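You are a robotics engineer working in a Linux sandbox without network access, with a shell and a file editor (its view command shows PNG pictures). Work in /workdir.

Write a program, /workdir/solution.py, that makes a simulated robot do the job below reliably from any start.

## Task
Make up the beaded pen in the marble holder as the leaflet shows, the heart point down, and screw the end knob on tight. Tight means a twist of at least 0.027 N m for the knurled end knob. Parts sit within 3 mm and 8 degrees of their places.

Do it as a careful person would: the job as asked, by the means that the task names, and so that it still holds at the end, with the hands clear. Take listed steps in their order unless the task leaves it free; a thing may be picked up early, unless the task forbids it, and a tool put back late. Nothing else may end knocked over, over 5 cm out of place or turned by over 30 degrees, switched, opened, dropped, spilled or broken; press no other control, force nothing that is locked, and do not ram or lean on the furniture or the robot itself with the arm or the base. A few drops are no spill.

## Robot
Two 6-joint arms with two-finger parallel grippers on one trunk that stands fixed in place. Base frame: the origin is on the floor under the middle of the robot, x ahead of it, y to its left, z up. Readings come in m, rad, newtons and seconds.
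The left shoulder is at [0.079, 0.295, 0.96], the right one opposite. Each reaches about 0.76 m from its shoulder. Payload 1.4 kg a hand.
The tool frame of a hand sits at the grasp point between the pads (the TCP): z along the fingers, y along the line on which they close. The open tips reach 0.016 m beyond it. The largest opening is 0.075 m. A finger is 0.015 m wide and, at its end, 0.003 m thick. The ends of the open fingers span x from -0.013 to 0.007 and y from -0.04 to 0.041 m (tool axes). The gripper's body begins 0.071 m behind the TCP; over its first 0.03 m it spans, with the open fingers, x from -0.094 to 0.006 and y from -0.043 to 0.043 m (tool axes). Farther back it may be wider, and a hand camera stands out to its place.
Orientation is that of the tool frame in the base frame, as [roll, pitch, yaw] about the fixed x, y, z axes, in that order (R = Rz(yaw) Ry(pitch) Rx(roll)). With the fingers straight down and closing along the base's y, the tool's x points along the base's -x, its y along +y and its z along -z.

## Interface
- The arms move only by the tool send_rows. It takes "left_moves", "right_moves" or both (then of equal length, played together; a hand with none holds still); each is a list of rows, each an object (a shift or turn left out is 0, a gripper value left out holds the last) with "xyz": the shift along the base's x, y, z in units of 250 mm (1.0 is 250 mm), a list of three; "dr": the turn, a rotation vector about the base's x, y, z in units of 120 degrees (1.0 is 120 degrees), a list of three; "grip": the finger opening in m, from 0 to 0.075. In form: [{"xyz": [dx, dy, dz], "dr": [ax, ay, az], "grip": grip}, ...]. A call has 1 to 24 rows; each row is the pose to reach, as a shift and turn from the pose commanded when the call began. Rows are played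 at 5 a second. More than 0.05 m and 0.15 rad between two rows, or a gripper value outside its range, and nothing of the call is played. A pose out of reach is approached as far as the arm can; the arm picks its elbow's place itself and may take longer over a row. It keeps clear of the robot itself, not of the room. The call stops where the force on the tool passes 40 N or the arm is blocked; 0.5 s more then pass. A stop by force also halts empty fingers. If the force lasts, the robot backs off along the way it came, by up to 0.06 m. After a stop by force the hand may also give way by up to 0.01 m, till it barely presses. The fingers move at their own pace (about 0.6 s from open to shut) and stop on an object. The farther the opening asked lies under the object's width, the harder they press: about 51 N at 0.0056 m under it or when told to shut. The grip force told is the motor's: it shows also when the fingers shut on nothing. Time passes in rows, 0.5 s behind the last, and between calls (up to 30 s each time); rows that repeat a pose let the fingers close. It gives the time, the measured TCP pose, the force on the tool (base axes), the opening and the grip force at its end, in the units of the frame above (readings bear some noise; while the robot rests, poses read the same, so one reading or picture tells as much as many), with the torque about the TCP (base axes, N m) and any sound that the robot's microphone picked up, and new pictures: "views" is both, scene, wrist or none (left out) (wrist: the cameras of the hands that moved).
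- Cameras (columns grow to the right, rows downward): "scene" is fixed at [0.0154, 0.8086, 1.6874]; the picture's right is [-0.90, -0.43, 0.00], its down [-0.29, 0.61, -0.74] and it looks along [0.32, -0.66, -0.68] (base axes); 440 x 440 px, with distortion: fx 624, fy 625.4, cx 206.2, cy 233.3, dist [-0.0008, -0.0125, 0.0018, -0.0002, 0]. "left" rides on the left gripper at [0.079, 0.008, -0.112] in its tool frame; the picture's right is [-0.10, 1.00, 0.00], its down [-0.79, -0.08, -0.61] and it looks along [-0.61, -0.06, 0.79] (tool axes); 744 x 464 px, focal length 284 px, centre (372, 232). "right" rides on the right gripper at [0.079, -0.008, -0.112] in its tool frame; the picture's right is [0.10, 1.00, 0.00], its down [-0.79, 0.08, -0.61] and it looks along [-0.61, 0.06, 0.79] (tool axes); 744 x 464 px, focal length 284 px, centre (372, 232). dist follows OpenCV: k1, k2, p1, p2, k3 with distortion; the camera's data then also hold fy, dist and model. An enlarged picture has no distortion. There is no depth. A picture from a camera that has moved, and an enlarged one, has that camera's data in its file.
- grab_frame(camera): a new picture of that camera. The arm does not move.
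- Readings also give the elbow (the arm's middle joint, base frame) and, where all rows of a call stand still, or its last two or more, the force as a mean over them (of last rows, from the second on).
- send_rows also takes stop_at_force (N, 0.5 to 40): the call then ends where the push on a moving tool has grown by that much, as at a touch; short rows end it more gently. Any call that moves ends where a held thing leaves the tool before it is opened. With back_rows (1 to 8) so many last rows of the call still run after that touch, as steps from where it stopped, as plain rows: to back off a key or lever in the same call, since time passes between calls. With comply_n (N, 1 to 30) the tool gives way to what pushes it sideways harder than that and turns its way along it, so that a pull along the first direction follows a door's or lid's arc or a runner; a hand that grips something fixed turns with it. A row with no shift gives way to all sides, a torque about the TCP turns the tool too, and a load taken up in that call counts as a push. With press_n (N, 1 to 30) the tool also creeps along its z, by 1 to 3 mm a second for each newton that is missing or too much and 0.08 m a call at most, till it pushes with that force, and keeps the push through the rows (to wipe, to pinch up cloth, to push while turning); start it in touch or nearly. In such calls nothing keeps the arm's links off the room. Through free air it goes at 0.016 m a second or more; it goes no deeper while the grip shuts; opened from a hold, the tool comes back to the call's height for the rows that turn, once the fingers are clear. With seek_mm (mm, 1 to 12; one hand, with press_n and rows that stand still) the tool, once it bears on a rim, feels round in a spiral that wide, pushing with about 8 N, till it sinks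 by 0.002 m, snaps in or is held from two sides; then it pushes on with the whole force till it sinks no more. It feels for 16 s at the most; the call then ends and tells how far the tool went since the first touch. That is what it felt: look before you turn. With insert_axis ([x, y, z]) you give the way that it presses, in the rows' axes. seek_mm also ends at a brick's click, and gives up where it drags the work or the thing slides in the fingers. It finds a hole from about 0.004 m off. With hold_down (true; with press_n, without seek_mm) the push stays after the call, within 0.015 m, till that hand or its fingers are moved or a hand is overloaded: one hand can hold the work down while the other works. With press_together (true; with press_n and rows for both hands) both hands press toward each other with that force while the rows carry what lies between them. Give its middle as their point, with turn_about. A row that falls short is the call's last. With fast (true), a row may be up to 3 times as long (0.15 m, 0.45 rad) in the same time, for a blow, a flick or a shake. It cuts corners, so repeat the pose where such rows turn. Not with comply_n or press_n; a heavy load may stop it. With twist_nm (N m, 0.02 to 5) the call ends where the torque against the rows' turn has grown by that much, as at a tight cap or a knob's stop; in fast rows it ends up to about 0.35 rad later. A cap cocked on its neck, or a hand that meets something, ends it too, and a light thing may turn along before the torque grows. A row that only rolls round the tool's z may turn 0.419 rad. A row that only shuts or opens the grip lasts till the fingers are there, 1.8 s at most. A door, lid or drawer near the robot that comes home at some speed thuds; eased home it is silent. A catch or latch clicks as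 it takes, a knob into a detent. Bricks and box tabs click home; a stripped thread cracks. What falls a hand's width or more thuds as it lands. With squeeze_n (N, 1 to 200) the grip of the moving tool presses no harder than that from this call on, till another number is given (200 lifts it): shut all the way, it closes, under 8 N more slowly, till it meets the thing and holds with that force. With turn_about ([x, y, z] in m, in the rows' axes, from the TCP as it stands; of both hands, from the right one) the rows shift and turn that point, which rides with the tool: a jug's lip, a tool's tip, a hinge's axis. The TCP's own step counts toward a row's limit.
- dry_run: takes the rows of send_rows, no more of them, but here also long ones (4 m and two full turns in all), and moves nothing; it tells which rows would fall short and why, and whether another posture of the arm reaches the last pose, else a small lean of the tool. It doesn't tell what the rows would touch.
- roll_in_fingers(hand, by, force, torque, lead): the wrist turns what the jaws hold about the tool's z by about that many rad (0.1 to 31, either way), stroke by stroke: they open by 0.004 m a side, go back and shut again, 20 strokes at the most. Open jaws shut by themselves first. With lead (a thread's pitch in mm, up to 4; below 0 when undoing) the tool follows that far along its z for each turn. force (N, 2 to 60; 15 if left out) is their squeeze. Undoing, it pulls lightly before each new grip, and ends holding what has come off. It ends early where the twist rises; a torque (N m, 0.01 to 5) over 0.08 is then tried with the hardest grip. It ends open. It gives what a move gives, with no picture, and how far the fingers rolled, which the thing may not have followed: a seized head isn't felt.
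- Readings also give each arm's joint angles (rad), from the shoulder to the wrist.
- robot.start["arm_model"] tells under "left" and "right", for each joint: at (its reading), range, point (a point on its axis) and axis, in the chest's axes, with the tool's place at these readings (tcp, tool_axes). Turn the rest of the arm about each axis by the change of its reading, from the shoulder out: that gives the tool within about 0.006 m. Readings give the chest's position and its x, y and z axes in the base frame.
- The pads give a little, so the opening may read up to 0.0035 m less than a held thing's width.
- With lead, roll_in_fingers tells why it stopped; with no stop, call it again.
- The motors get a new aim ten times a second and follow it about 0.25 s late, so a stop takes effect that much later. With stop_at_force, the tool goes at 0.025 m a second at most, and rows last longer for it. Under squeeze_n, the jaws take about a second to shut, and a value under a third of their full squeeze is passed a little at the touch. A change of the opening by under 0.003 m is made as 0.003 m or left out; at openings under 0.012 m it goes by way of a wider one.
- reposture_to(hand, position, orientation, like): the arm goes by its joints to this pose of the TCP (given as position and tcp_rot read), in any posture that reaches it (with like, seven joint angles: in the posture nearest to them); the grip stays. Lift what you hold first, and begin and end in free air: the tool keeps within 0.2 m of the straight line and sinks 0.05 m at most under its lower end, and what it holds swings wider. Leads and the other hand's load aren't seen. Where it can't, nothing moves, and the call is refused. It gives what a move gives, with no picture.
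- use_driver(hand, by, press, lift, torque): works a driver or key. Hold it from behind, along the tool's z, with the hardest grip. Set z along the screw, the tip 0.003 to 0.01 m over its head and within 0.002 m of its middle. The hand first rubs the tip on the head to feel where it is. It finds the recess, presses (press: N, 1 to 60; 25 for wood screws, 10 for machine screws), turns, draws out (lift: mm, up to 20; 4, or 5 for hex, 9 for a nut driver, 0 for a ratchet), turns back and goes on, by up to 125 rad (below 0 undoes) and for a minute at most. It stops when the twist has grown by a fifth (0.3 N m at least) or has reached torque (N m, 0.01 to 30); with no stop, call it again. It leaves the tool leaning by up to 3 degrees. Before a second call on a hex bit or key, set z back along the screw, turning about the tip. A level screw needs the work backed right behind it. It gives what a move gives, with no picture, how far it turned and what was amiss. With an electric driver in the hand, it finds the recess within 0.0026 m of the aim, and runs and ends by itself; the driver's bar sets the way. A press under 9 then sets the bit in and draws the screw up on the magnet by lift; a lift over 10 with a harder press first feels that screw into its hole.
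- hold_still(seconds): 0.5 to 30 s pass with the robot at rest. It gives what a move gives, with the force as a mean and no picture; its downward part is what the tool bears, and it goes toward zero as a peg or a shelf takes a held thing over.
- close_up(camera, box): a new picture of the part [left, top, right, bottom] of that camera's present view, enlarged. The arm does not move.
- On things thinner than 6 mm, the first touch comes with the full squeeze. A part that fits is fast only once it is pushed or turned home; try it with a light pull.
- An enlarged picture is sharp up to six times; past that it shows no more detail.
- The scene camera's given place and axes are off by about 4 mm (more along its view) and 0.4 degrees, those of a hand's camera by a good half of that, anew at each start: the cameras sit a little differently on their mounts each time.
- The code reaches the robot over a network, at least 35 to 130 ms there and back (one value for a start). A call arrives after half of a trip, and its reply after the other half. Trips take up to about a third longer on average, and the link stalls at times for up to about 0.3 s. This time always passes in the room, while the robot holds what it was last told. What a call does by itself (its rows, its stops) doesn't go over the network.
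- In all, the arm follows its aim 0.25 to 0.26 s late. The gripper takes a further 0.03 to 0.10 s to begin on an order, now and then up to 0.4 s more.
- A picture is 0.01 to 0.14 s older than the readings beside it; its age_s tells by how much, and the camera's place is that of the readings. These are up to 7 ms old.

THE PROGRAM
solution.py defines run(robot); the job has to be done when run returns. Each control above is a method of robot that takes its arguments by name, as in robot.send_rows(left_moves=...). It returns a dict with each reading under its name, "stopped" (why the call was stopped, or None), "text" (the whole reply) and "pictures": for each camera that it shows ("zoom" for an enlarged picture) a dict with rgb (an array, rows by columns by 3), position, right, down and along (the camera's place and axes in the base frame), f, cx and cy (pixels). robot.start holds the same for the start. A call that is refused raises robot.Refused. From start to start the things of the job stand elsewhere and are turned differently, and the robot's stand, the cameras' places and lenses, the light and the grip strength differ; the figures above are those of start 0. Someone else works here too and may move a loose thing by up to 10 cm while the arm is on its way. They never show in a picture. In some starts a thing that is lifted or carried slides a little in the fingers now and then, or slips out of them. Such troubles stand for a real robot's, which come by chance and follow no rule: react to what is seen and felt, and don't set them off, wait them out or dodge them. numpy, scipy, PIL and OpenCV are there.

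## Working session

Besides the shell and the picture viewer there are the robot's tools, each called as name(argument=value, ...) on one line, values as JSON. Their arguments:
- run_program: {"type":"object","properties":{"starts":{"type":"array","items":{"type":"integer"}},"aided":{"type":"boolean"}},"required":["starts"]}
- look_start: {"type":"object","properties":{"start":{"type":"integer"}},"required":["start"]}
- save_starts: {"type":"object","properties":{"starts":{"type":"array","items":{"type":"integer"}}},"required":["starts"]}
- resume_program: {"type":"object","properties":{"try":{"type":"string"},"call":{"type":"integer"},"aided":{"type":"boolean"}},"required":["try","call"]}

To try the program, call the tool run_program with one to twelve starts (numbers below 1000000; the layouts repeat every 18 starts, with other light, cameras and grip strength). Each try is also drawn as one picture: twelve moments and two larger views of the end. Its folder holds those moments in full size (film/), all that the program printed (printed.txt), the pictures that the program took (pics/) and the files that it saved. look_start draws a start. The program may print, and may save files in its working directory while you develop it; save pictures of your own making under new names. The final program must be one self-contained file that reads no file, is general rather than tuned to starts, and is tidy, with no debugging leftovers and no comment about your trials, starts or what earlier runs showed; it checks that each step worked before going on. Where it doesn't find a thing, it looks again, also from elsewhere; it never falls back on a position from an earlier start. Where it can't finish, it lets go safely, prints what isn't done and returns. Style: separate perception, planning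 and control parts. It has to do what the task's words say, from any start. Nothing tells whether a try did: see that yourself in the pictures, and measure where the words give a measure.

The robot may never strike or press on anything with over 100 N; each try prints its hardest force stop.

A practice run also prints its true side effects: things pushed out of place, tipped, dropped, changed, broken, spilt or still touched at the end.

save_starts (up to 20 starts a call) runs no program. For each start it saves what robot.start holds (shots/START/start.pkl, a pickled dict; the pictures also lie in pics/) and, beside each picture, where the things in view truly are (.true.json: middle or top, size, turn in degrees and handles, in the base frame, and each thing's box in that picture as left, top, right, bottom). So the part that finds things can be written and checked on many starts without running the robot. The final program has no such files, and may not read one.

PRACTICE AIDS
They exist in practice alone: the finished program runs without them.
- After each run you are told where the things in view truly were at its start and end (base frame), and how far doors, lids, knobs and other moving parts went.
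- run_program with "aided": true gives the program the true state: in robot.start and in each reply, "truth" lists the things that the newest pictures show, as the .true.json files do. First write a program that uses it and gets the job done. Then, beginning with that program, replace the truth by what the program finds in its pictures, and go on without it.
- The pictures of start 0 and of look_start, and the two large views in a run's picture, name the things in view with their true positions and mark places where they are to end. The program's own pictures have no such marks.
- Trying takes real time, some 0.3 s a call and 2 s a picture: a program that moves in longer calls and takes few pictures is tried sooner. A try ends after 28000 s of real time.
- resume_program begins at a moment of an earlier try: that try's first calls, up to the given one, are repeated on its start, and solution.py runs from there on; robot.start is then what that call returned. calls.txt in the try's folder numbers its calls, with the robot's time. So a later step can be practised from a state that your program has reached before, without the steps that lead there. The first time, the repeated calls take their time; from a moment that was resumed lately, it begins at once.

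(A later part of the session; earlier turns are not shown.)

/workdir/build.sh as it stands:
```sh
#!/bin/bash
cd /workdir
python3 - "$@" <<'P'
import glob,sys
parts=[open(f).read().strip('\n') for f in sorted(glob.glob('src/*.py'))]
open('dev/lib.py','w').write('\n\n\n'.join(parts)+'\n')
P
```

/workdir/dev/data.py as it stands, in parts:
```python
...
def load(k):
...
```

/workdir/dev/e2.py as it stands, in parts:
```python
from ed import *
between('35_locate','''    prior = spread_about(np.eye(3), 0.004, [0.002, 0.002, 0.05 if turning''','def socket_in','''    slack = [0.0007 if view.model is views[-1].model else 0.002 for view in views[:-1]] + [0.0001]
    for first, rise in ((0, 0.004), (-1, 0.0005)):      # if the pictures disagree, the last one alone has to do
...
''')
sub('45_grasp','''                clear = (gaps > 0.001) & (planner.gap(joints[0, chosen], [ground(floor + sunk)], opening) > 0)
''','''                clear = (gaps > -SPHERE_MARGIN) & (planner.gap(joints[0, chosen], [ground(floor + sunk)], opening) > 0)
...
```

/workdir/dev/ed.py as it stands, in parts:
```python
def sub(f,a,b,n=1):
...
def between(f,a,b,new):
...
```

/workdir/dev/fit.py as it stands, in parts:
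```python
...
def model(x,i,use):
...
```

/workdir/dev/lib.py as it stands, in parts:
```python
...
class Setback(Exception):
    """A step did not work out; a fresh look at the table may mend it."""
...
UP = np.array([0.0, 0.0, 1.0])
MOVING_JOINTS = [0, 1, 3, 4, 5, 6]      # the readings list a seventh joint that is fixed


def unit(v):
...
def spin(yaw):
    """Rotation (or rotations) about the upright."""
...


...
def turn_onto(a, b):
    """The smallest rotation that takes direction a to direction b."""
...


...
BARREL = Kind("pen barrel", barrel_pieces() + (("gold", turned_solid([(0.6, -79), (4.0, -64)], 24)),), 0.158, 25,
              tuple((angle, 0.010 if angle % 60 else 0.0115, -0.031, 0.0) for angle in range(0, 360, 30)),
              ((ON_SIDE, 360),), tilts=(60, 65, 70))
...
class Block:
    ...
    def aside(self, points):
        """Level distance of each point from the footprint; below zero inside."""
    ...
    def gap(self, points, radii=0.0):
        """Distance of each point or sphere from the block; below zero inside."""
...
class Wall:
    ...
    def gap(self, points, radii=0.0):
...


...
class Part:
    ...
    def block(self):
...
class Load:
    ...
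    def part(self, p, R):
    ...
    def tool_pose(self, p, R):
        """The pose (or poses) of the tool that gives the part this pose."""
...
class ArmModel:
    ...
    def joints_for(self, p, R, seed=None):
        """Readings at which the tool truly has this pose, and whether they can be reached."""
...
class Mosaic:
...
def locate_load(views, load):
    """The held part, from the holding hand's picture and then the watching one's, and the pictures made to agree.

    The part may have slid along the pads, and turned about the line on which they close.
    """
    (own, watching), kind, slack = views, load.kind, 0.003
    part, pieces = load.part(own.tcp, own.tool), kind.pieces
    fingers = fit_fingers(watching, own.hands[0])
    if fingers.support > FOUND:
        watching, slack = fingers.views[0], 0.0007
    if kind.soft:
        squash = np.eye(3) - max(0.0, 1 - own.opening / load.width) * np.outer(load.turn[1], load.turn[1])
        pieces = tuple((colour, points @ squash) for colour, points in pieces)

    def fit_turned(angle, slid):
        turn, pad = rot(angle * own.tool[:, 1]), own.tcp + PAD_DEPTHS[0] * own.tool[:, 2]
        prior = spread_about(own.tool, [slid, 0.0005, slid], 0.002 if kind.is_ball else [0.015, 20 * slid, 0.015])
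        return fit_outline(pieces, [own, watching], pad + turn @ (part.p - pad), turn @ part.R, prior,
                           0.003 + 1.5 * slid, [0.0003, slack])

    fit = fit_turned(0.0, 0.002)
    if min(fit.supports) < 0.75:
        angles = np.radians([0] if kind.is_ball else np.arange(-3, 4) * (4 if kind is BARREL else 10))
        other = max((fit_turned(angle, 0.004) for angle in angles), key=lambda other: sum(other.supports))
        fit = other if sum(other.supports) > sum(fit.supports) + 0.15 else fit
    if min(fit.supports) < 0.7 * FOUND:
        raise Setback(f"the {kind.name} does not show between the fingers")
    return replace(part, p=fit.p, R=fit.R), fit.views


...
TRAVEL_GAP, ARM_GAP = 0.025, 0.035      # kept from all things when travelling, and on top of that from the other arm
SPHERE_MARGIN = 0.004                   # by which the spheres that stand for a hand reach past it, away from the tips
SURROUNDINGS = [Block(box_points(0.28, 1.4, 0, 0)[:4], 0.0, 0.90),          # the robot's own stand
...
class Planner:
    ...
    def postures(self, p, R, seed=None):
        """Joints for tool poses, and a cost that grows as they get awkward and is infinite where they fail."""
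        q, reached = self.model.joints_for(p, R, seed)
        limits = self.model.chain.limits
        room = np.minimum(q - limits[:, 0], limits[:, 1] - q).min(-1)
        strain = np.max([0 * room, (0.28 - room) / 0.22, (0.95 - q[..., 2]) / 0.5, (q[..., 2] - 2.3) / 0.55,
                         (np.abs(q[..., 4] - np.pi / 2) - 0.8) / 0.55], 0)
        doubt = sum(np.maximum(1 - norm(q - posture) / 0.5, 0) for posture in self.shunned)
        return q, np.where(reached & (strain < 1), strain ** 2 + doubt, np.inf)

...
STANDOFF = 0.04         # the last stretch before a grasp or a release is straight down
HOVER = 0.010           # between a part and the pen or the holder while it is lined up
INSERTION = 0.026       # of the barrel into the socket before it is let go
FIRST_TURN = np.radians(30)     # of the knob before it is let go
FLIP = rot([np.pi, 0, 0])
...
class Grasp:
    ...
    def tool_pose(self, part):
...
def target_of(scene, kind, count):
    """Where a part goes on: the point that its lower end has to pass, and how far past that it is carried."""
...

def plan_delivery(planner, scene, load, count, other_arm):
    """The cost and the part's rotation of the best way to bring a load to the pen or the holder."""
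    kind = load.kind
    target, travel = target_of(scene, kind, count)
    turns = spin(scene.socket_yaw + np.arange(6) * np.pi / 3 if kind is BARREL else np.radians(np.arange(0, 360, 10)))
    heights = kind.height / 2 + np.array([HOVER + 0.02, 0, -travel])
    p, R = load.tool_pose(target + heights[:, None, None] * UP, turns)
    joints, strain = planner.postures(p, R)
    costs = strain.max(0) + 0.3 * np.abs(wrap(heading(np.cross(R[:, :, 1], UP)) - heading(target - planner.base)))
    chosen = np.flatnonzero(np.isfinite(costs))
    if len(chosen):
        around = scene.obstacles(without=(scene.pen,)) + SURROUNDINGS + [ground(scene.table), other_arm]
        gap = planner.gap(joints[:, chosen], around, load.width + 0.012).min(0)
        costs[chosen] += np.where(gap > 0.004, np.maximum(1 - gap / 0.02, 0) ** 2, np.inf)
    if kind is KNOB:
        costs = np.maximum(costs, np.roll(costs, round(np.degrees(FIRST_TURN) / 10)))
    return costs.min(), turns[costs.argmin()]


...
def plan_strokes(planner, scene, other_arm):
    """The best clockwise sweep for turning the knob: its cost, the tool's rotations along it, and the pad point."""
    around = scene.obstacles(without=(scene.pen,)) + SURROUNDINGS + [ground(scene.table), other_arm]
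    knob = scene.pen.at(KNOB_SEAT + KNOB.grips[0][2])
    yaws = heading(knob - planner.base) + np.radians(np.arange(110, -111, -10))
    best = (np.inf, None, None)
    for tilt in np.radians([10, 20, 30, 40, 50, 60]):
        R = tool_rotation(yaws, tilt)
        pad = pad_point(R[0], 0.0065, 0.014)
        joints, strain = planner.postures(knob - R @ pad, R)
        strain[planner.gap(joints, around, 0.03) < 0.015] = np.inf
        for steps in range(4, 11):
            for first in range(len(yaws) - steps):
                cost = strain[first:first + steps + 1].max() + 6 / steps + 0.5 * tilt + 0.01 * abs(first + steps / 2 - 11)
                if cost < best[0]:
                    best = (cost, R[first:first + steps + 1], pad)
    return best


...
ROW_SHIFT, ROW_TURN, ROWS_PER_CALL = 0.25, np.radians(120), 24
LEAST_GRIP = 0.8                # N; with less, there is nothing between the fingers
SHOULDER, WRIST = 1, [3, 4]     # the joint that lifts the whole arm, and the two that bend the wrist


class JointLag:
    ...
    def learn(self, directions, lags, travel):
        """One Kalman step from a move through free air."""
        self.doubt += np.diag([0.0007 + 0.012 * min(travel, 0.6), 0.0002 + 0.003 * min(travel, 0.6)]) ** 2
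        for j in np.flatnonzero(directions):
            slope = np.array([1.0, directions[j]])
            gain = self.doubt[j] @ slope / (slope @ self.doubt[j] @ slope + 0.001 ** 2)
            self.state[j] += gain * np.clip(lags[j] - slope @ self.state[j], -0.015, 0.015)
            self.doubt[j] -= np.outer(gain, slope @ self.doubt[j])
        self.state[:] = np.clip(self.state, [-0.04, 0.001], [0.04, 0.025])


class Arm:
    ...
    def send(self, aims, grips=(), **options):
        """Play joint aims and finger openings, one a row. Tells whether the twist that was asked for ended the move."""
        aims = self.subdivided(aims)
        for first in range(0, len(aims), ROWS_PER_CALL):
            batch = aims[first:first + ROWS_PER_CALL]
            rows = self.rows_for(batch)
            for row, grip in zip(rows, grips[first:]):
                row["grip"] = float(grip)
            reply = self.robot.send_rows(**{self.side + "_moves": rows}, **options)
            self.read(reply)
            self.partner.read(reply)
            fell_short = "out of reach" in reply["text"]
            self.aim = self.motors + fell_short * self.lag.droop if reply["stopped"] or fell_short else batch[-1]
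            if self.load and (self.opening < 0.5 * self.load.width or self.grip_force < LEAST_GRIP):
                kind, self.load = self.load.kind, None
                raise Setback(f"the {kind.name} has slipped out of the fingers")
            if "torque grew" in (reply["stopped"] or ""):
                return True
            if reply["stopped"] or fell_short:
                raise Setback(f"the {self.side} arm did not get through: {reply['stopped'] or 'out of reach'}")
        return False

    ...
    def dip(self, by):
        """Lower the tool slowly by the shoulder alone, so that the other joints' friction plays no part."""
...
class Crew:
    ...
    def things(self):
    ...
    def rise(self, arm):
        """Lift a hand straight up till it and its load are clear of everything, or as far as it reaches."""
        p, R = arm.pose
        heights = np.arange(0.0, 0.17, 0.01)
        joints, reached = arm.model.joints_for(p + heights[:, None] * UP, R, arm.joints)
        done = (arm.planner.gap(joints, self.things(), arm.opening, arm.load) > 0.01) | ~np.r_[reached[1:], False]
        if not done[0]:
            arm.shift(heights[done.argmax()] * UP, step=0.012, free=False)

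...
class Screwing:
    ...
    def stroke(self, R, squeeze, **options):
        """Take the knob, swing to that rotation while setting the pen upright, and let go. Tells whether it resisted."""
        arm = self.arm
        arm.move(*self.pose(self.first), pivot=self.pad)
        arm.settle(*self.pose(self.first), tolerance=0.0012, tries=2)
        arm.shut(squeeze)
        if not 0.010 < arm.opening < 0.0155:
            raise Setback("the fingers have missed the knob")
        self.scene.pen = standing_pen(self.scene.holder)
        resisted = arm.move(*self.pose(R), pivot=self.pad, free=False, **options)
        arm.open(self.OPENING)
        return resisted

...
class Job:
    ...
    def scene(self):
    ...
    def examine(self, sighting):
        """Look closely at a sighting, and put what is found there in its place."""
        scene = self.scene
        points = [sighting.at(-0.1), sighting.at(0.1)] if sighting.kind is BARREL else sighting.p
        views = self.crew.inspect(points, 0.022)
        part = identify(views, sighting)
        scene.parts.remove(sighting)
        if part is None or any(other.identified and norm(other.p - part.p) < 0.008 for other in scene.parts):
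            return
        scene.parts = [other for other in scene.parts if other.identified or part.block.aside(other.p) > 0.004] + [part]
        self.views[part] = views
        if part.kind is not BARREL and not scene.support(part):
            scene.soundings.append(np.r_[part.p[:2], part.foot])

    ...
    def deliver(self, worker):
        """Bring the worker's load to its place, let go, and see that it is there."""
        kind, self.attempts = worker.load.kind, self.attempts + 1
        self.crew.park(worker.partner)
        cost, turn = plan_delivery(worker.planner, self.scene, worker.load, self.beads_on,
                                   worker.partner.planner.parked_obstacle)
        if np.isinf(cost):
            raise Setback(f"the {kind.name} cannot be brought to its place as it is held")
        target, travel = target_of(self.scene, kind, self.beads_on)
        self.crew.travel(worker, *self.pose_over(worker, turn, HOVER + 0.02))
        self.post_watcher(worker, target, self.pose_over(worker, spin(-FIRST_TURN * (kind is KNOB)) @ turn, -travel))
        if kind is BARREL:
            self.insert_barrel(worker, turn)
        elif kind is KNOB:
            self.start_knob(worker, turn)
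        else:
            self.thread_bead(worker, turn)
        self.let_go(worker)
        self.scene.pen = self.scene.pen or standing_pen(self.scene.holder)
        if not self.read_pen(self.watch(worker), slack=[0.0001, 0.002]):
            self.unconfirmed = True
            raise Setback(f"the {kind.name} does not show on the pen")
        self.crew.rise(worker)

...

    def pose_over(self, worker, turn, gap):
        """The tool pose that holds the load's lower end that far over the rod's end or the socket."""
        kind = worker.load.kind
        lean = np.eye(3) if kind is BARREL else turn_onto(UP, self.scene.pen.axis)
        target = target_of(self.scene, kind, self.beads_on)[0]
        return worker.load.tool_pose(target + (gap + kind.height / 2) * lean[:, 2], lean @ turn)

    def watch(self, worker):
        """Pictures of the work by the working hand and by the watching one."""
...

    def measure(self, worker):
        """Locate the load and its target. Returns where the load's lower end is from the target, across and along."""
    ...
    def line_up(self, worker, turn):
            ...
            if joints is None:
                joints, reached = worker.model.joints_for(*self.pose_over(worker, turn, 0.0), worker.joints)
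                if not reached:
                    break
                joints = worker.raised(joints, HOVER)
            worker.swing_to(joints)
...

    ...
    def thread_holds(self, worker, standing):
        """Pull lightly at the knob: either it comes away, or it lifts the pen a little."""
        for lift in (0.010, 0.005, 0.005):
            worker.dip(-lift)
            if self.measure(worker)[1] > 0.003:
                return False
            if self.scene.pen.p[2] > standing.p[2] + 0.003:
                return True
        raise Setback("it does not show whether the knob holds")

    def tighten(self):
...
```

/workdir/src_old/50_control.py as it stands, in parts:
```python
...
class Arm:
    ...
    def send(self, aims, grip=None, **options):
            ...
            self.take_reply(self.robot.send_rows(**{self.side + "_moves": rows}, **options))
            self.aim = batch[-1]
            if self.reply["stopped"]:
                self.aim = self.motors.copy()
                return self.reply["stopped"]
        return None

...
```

```bash
cd /workdir/dev; cat ed.py; cat ../src/17_obstacles.py; cat > e50.py <<'E'
from ed import *
sub('40_plan','''SPHERE_MARGIN = 0.004 ''','''LEAST_BEND = 0.52                       # rad at the elbow; in a straighter arm the joints' friction reads as a crash
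SPHERE_MARGIN = 0.004 ''')
sub('40_plan','''        strain = np.max([0 * room, (0.28 - room) / 0.22, (0.95 - q[..., 2]) / 0.5, (q[..., 2] - 2.3) / 0.55,
                         (np.abs(q[..., 4] - np.pi / 2) - 0.8) / 0.55], 0)''','''        strain = np.max([0 * room, (0.28 - room) / 0.22, 2 - q[..., ELBOW] / LEAST_BEND, (q[..., ELBOW] - 2.3) / 0.55,
                         (np.abs(q[..., WRIST[1]] - np.pi / 2) - 0.8) / 0.55], 0)''')
sub('10_geometry','''MOVING_JOINTS = [0, 1, 3, 4, 5, 6]      # the readings list a seventh joint that is fixed
''','''MOVING_JOINTS = [0, 1, 3, 4, 5, 6]      # the readings list a seventh joint that is fixed
SHOULDER, ELBOW, WRIST = 1, 2, [3, 4]   # among them: those that lift the whole arm, bend it, and bend the wrist
''')
sub('50_control','''LEAST_GRIP = 0.8                # N; with less, there is nothing between the fingers
SHOULDER, WRIST = 1, [3, 4]     # the joint that lifts the whole arm, and the two that bend the wrist
''','''LEAST_GRIP = 0.8        # N; with less, there is nothing between the fingers
''')
between('45_grasp','def plan_delivery','    joints, strain = planner.postures(p, R)\n    costs','''def pose_over(scene, load, count, turn, gap):
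    """The tool pose that holds the load's lower end that far over the rod's end or the socket."""
    lean = np.eye(3) if load.kind is BARREL else turn_onto(UP, scene.pen.axis)
    return load.tool_pose(target_of(scene, load.kind, count)[0] + (gap + load.kind.height / 2) * lean[:, 2], lean @ turn)


def plan_delivery(planner, scene, load, count, other_arm):
    """The cost and the part's rotation of the best way to bring a load to the pen or the holder."""
    kind = load.kind
    target, travel = target_of(scene, kind, count)
    turns = spin(scene.socket_yaw + np.arange(6) * np.pi / 3 if kind is BARREL else np.radians(np.arange(0, 360, 10)))
    p, R = pose_over(scene, load, count, turns, np.array([FIRST_HOVER, 0, -travel])[:, None, None])
''')
sub('45_grasp','''HOVER = 0.010           # between a part and the pen or the holder while it is lined up
''','''HOVER = 0.010           # between a part and the pen or the holder while it is lined up
FIRST_HOVER = 0.03      # likewise, before it is known how the part sits in the fingers
''')
sub('45_grasp','''        joints, strain = planner.postures(knob - R @ pad, R)
        strain[planner.gap(joints, around, 0.03) < 0.015] = np.inf
''','''        joints, strains = planner.postures(knob - R @ pad + np.array([0, STANDOFF])[:, None, None] * UP, R)
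        strain = np.where(planner.gap(joints[0], around, 0.03) < 0.015, np.inf, strains.max(0))
''')
between('60_job','    def pose_over(self','    def watch(self','''    def pose_over(self, worker, turn, gap):
        return pose_over(self.scene, worker.load, self.beads_on, turn, gap)

''')
sub('60_job','turn, HOVER + 0.02))','turn, FIRST_HOVER))')
sub('60_job','''                joints, reached = worker.model.joints_for(*self.pose_over(worker, turn, 0.0), worker.joints)
                if not reached:
                    break
''','''                joints, reached = worker.model.joints_for(*self.pose_over(worker, turn, 0.0), worker.joints)
                if not reached or joints[ELBOW] < LEAST_BEND:
                    break
''')
sub('60_job','''        """Pull lightly at the knob: either it comes away, or it lifts the pen a little."""
        for lift in (0.010, 0.005, 0.005):
            worker.dip(-lift)
            if self.measure(worker)[1] > 0.003:
                return False
            if self.scene.pen.p[2] > standing.p[2] + 0.003:
                return True
        raise Setback("it does not show whether the knob holds")
''','''        """Pull lightly at the knob, till it comes away or lifts the pen a little."""
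        for lift in (0.010, 0.005, 0.005):
            worker.dip(-lift)
            if self.measure(worker)[1] > 0.003:
                return False
            if self.scene.pen.p[2] > standing.p[2] + 0.003:
                break
        return True
''')
sub('60_job','''        scene.parts = [other for other in scene.parts if other.identified or part.block.aside(other.p) > 0.004] + [part]
''','''        scene.parts = [other for other in scene.parts if other.identified
                       or part.block.aside(other.p) > 0.004 and not other.kind is part.kind is BARREL] + [part]
''')
sub('55_crew','''        done = (arm.planner.gap(joints, self.things(), arm.opening, arm.load) > 0.01) | ~np.r_[reached[1:], False]
''','''        reached &= joints[:, ELBOW] > LEAST_BEND
        done = (arm.planner.gap(joints, self.things(), arm.opening, arm.load) > 0.01) | ~np.r_[reached[1:], False]
''')
sub('35_locate','''        other = max((fit_turned(angle, 0.004) for angle in angles), key=lambda other: sum(other.supports))
        fit = other if sum(other.supports) > sum(fit.supports) + 0.15 else fit
''','''        fits = [(fit, 0.0)] + [(fit_turned(angle, 0.004), 0.4 if angle else 0.15) for angle in angles]
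        fit = max(fits, key=lambda tried: sum(tried[0].supports) - tried[1])[0]
''')
sub('57_screw','tolerance=0.0012, tries=2)','tolerance=0.0012, tries=3)')
sub('50_control','''            slope = np.array([1.0, directions[j]])
            gain = self.doubt[j] @ slope / (slope @ self.doubt[j] @ slope + 0.001 ** 2)
            self.state[j] += gain * np.clip(lags[j] - slope @ self.state[j], -0.015, 0.015)
            self.doubt[j] -= np.outer(gain, slope @ self.doubt[j])
        self.state[:] = np.clip(self.state, [-0.04, 0.001], [0.04, 0.025])
''','''            slope, most = np.array([1.0, directions[j]]), max(0.015, 2 * np.sqrt(self.doubt[j, 0, 0]))
            gain = self.doubt[j] @ slope / (slope @ self.doubt[j] @ slope + 0.001 ** 2)
            self.state[j] += gain * np.clip(lags[j] - slope @ self.state[j], -most, most)
            self.doubt[j] -= np.outer(gain, slope @ self.doubt[j])
        self.state[:] = np.clip(self.state, [-0.07, 0.001], [0.07, 0.025])

    def forget(self):
        """After a stop the robot takes a new aim, which is only roughly where the arm is read to be."""
        self.doubt[:, 0, 0] = 0.015 ** 2
''')
sub('50_control','''            self.aim = self.motors + fell_short * self.lag.droop if reply["stopped"] or fell_short else batch[-1]
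''','''            self.aim = batch[-1]
            if reply["stopped"] or fell_short:
                self.aim = self.motors + fell_short * self.lag.droop
                self.lag.forget()
''')
E
PYTHONPATH=. python3 e50.py; cd ..; ./build.sh; grep -n "def plan_delivery" -A22 dev/lib.py
```

```text
def sub(f,a,b,n=1):
    f='/workdir/src/'+f.replace('.py','')+'.py' if '/' not in f else f
    s=open(f).read();assert s.count(a)>=1,(f,a);open(f,'w').write(s.replace(a,b) if n==0 else s.replace(a,b,n))
def between(f,a,b,new):
    f='/workdir/src/'+f.replace('.py','')+'.py' if '/' not in f else f
    s=open(f).read();i=s.index(a);j=len(s) if b is None else s.index(b,i);open(f,'w').write(s[:i]+new+s[j:])
def box_points(length, width, bottom, top):
    return np.array([(x * length / 2, y * width / 2, z)
                     for z in (bottom, top) for x, y in ((1, 1), (-1, 1), (-1, -1), (1, -1))])


BOARD = box_points(0.136, 0.100, 0.0, 0.010)
BOARD_PEGS = np.array([(x, y, 0.017) for x in (-0.046, 0.0, 0.046) for y in (-0.028, 0.028)])
REST_HEIGHT, REST_BED = 0.020, 0.009        # REST_BED: from the barrel down to the pen rest's plate
FAR = 0.04                                  # larger gaps are not told apart

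# The tape dispenser about its middle, with its pink blade toward -x: corners, margin and height of each piece.
DISPENSER_SIDE, DISPENSER_HEIGHT = 0.107, 0.082
DISPENSER_BLADE = np.linspace([-0.044, -0.028, 0], [-0.044, 0.024, 0], 14)
DISPENSER = ((box_points(0.105, 0.110, 0, 0)[:4], 0.004, 0.019), (DISPENSER_BLADE[[0, -1]], 0.013, 0.036),
             (box_points(0.045, 0.024, 0, 0)[:4] + [0.017, 0.039, 0], 0.009, DISPENSER_HEIGHT))


@dataclass(eq=False)
class Block:
    """An upright obstacle over a convex footprint, given by its corners and a rounding radius."""

    corners: np.ndarray
    radius: float
    top: float

    def aside(self, points):
        """Level distance of each point from the footprint; below zero inside."""
        corners = np.atleast_2d(self.corners) @ np.array([1, 1j, 0])[:self.corners.shape[-1]]
        offsets = (points[..., 0] + 1j * points[..., 1])[..., None] - corners
        sides = np.roll(corners, -1) - corners
        shares = offsets * sides.conj() / np.maximum(np.abs(sides) ** 2, 1e-12)
        inside = (shares.imag > 0).all(-1) | (shares.imag < 0).all(-1)
        return np.abs(offsets - shares.real.clip(0, 1) * sides).min(-1) * np.where(inside, -1, 1) - self.radius

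    def gap(self, points, radii=0.0):
        """Distance of each point or sphere from the block; below zero inside."""
        corners, margin = np.atleast_2d(self.corners), self.radius + radii + FAR
        near = points[..., 2] < self.top + radii + FAR
        for k in (0, 1):
            near &= (points[..., k] > corners[:, k].min() - margin) & (points[..., k] < corners[:, k].max() + margin)
        aside, above = self.aside(points[near]), points[near][:, 2] - self.top
        gaps = np.full(points.shape[:-1], np.inf)
        gaps[near] = np.where((aside > 0) & (above > 0), np.hypot(aside, above), np.maximum(aside, above))
        return np.minimum(gaps - radii, FAR)


@dataclass(eq=False)
class Wall:
    """A sheet and all that is behind it."""

    middle: np.ndarray
    normal: np.ndarray
    half_width: float = np.inf

    def gap(self, points, radii=0.0):
        along = unit(np.cross(self.normal, UP))
        beside = np.abs(points @ along - self.middle @ along) - self.half_width
        return np.maximum(points @ self.normal - self.middle @ self.normal, beside) - radii


@dataclass(eq=False)
class Part:
    """A part and where it is. While it is only sighted, its kind is a guess from its colour."""

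    kind: Kind
    p: np.ndarray
    R: np.ndarray = field(default_factory=lambda: np.eye(3))
    identified: bool = False

    @property
    def points(self):
        return self.p + self.kind.points @ self.R.T

    @property
    def axis(self):
        return self.R[:, 2]

    @property
    def foot(self):
        return self.points[:, 2].min()

    def at(self, height):
        """The point on its axis at that height in its own frame."""
        return self.p + height * self.axis

    def as_sighting(self):
        return Part(BARREL, self.at(PINK_MIDDLE), self.R) if self.kind is BARREL else Part(self.kind, self.p)

    @property
    def block(self):
        points = self.points
        if self.kind is BARREL:
            return Block(np.array([self.at(-ROD_TOP), self.at(ROD_TOP)]), 0.006, points[:, 2].max())
        doubt = 0.0 if self.identified else 0.004
        return Block(self.p, norm((points - self.p)[:, :2]).max() + doubt, points[:, 2].max() + doubt)


def standing_pen(mouth):
    return Part(BARREL, mouth - MOUTH_LEVEL * UP)


@dataclass(eq=False)
class Load:
    """A part in a hand: its place and turn in the tool frame, and the hand's turn when it was picked up."""

    kind: Kind
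    offset: np.ndarray
    turn: np.ndarray
    width: float
    picked_with: np.ndarray

    def part(self, p, R):
        return Part(self.kind, p + R @ self.offset, R @ self.turn, True)

    def tool_pose(self, p, R):
        """The pose (or poses) of the tool that gives the part this pose."""
        tool = R @ self.turn.T
        return p - tool @ self.offset, tool

    @property
    def overhang(self):
        """How far the fingertips reach past the part's lower end."""
        return max(0.0, -((fingertips(self.width) - self.offset) @ self.turn[:, 2]).min() - self.kind.height / 2)


@dataclass(eq=False)
class Scene:
    """What is known of the table."""

    table: float
    walls: list
    blocks: list = field(default_factory=list)
    bare: np.ndarray = None         # mask of the free table on the grid
    holder: np.ndarray = None       # the socket's mouth
    socket_yaw: float = None        # the heading of one of its flats
    parts: list = field(default_factory=list)
    pen: Part = None                # the barrel, once it stands in the holder
    soundings: list = field(default_factory=list)       # points measured on the table's top

    def obstacles(self, without=()):
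        things = self.walls + self.blocks + [part.block for part in self.parts if part not in without]
        if self.holder is not None:
            things.append(Block(self.holder, HOLDER_RADIUS + 0.002, self.holder[2]))
        if self.pen and self.pen not in without:
            things.append(Block(self.pen.at(0.04), 0.014, self.pen.at(ROD_TOP + KNOB.height)[2]))
        return [thing for thing in things if thing not in without]

    def table_at(self, point):
        """The table's height as measured near a place."""
        soundings = np.array(self.soundings + [np.r_[self.holder[:2], self.table]])
        return np.average(soundings[:, 2], weights=1 / (norm((soundings - point)[:, :2]) + 0.03) ** 2)

    def support(self, part):
        """The block on which a part lies, or None for the table."""
        under = [block for block in self.blocks if block.corners.ndim > 1 and block.aside(part.at(
            part.kind.grips[0][2])) < 0 and part.foot > (self.table + min(block.top, self.table + 0.014)) / 2]
        return min(under, key=lambda block: abs(block.top - part.foot), default=None)
1705:def plan_delivery(planner, scene, load, count, other_arm):
1706-    """The cost and the part's rotation of the best way to bring a load to the pen or the holder."""
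1707-    kind = load.kind
1708-    target, travel = target_of(scene, kind, count)
1709-    turns = spin(scene.socket_yaw + np.arange(6) * np.pi / 3 if kind is BARREL else np.radians(np.arange(0, 360, 10)))
1710-    p, R = pose_over(scene, load, count, turns, np.array([FIRST_HOVER, 0, -travel])[:, None, None])
1711-    joints, strain = planner.postures(p, R)
1712-    costs = strain.max(0) + 0.3 * np.abs(wrap(heading(np.cross(R[:, :, 1], UP)) - heading(target - planner.base)))
1713-    chosen = np.flatnonzero(np.isfinite(costs))
1714-    if len(chosen):
1715-        around = scene.obstacles(without=(scene.pen,)) + SURROUNDINGS + [ground(scene.table), other_arm]
1716-        gap = planner.gap(joints[:, chosen], around, load.width + 0.012).min(0)
1717-        costs[chosen] += np.where(gap > 0.004, np.maximum(1 - gap / 0.02, 0) ** 2, np.inf)
1718-    if kind is KNOB:
1719-        costs = np.maximum(costs, np.roll(costs, round(np.degrees(FIRST_TURN) / 10)))
1720-    return costs.min(), turns[costs.argmin()]
1721-
1722-
1723-def free_spots(scene):
1724-    """Places on the bare table, among the known things and well clear of each."""
1725-    known = [np.atleast_2d(block.corners)[:, :2] for block in scene.blocks if block.top < scene.table + HOLDER_HEIGHT]
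1726-    known += [point[:2] for point in [scene.holder] + scene.soundings + [p.p for p in scene.parts if p.identified]]
1727-    hull = cv2.convexHull(np.vstack(known).astype(np.float32))[:, 0]
```

```bash
cd /workdir/dev; export OMP_NUM_THREADS=1; ls ../cache | tr '\n' ' '; (timeout 550 python3 p1.py 0 1 2 3 4 5 6 7 8 > /tmp/pa.txt 2>&1 &) ; timeout 550 python3 p1.py 9 10 11 12 13 14 15 16 17 > /tmp/pb.txt 2>&1; sleep 5; cat /tmp/pa.txt /tmp/pb.txt | cut -c1-150
```

```text
cal0.pkl cal1.pkl cal10.pkl cal11.pkl cal12.pkl cal13.pkl cal14.pkl cal15.pkl cal16.pkl cal17.pkl cal2.pkl cal3.pkl cal4.pkl cal5.pkl cal6.pkl cal7.pkl cal8.pkl cal9.pkl m0.pkl m1.pkl m10.pkl m11.pkl m12.pkl m13.pkl m14.pkl m15.pkl m16.pkl m17.pkl m2.pkl m3.pkl m4.pkl m5.pkl m6.pkl m7.pkl m8.pkl m9.pkl scene0.pkl scene1.pkl scene10.pkl scene11.pkl scene12.pkl scene13.pkl scene14.pkl scene15.pkl scene16.pkl scene17.pkl scene2.pkl scene3.pkl scene4.pkl scene5.pkl scene6.pkl scene7.pkl scene8.pkl scene9.pkl --- 0
  pen barrel   l yaw -76 tilt-24 lean 29 hold 65 w10.0 o22 gz-2.1 c1.29 | goal yaw  25 c0.94 0.1s
--- 1
  pen barrel   l yaw -78 tilt-24 lean  0 hold 65 w11.5 o24 gz-3.1 c0.48 | goal yaw -45 c0.24 0.1s
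--- 2
  pen barrel   l yaw -60 tilt-24 lean 29 hold 65 w10.0 o22 gz-2.1 c0.50 | goal yaw -21 c0.13 0.1s
--- 3
  pen barrel   l yaw -85 tilt-29 lean  0 hold 59 w11.5 o24 gz-5.5 c0.53 | goal yaw -51 c0.28 0.2s
--- 4
  pen barrel   l yaw -98 tilt-24 lean 29 hold 65 w10.0 o22 gz-2.1 c0.95 | goal yaw  29 c0.55 0.1s
--- 5
  pen barrel   l yaw -71 tilt-24 lean 29 hold 65 w10.0 o22 gz-2.1 c0.61 | goal yaw   1 c0.23 0.1s
--- 6
  pen barrel   l yaw-109 tilt-24 lean 29 hold 65 w10.0 o22 gz-2.1 c0.64 | goal yaw -33 c0.17 0.1s
--- 7
  pen barrel   l yaw -54 tilt-19 lean 29 hold 70 w10.0 o22 gz-0.6 c1.10 | goal yaw -39 c0.46 0.1s
  end knob     r yaw  12 tilt 14 lean  0 hold 27 w16.0 o28 gz11.2 c1.32 | STAGE [399. -19. 750.] 1.5s
--- 8
  pen barrel   l yaw -86 tilt-29 lean  0 hold 59 w11.5 o24 gz-5.5 c0.50 | goal yaw -27 c0.22 0.1s
--- 9
  pen barrel   l yaw -47 tilt-24 lean  0 hold 65 w11.5 o24 gz-3.1 c0.25 | goal yaw -39 c0.20 0.1s
  purple bead  l yaw -10 tilt 20 lean -9 hold 90 w16.0 o28 gz13.8 c1.39 | STAGE [420.  40. 753.] 5.2s
--- 10
  pen barrel   l yaw -67 tilt-29 lean  0 hold 59 w11.5 o24 gz-5.5 c0.86 | goal yaw-102 c0.68 0.1s
  end knob     r yaw   0 tilt  9 lean  0 hold  9 w13.8 o26 gz10.8 c0.58 | STAGE [400.  40. 754.] 4.0s
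--- 11
  pen barrel   l yaw-119 tilt-24 lean  0 hold 65 w11.5 o24 gz-3.1 c0.59 | goal yaw   0 c0.32 0.1s
--- 12
  pen barrel   l yaw -62 tilt-24 lean 29 hold 65 w10.0 o22 gz-2.1 c1.31 | goal yaw -47 c0.54 0.1s
--- 13
  pen barrel   l yaw -91 tilt-29 lean  0 hold 59 w11.5 o24 gz-5.5 c0.45 | goal yaw -33 c0.25 0.1s
--- 14
  pen barrel   l yaw -91 tilt-29 lean  0 hold 59 w11.5 o24 gz-5.5 c0.77 | goal yaw -65 c0.48 0.1s
  purple bead  l yaw -46 tilt 46 lean  0 hold114 w16.0 o22 gz11.0 c1.12 | STAGE [394.  38. 749.] 18.6s
--- 15
  pen barrel   l yaw -96 tilt-29 lean  0 hold 59 w11.5 o24 gz-5.5 c0.53 | goal yaw  11 c0.25 0.1s
--- 16
  pen barrel   l yaw -63 tilt-24 lean  0 hold 65 w11.5 o24 gz-3.1 c0.34 | goal yaw -29 c0.16 0.1s
--- 17
  pen barrel   r yaw  78 tilt 46 lean  0 hold-42 w11.5 o24 gz-12.7 c0.16 | STAGE [412.  64. 749.] 1.6s
```

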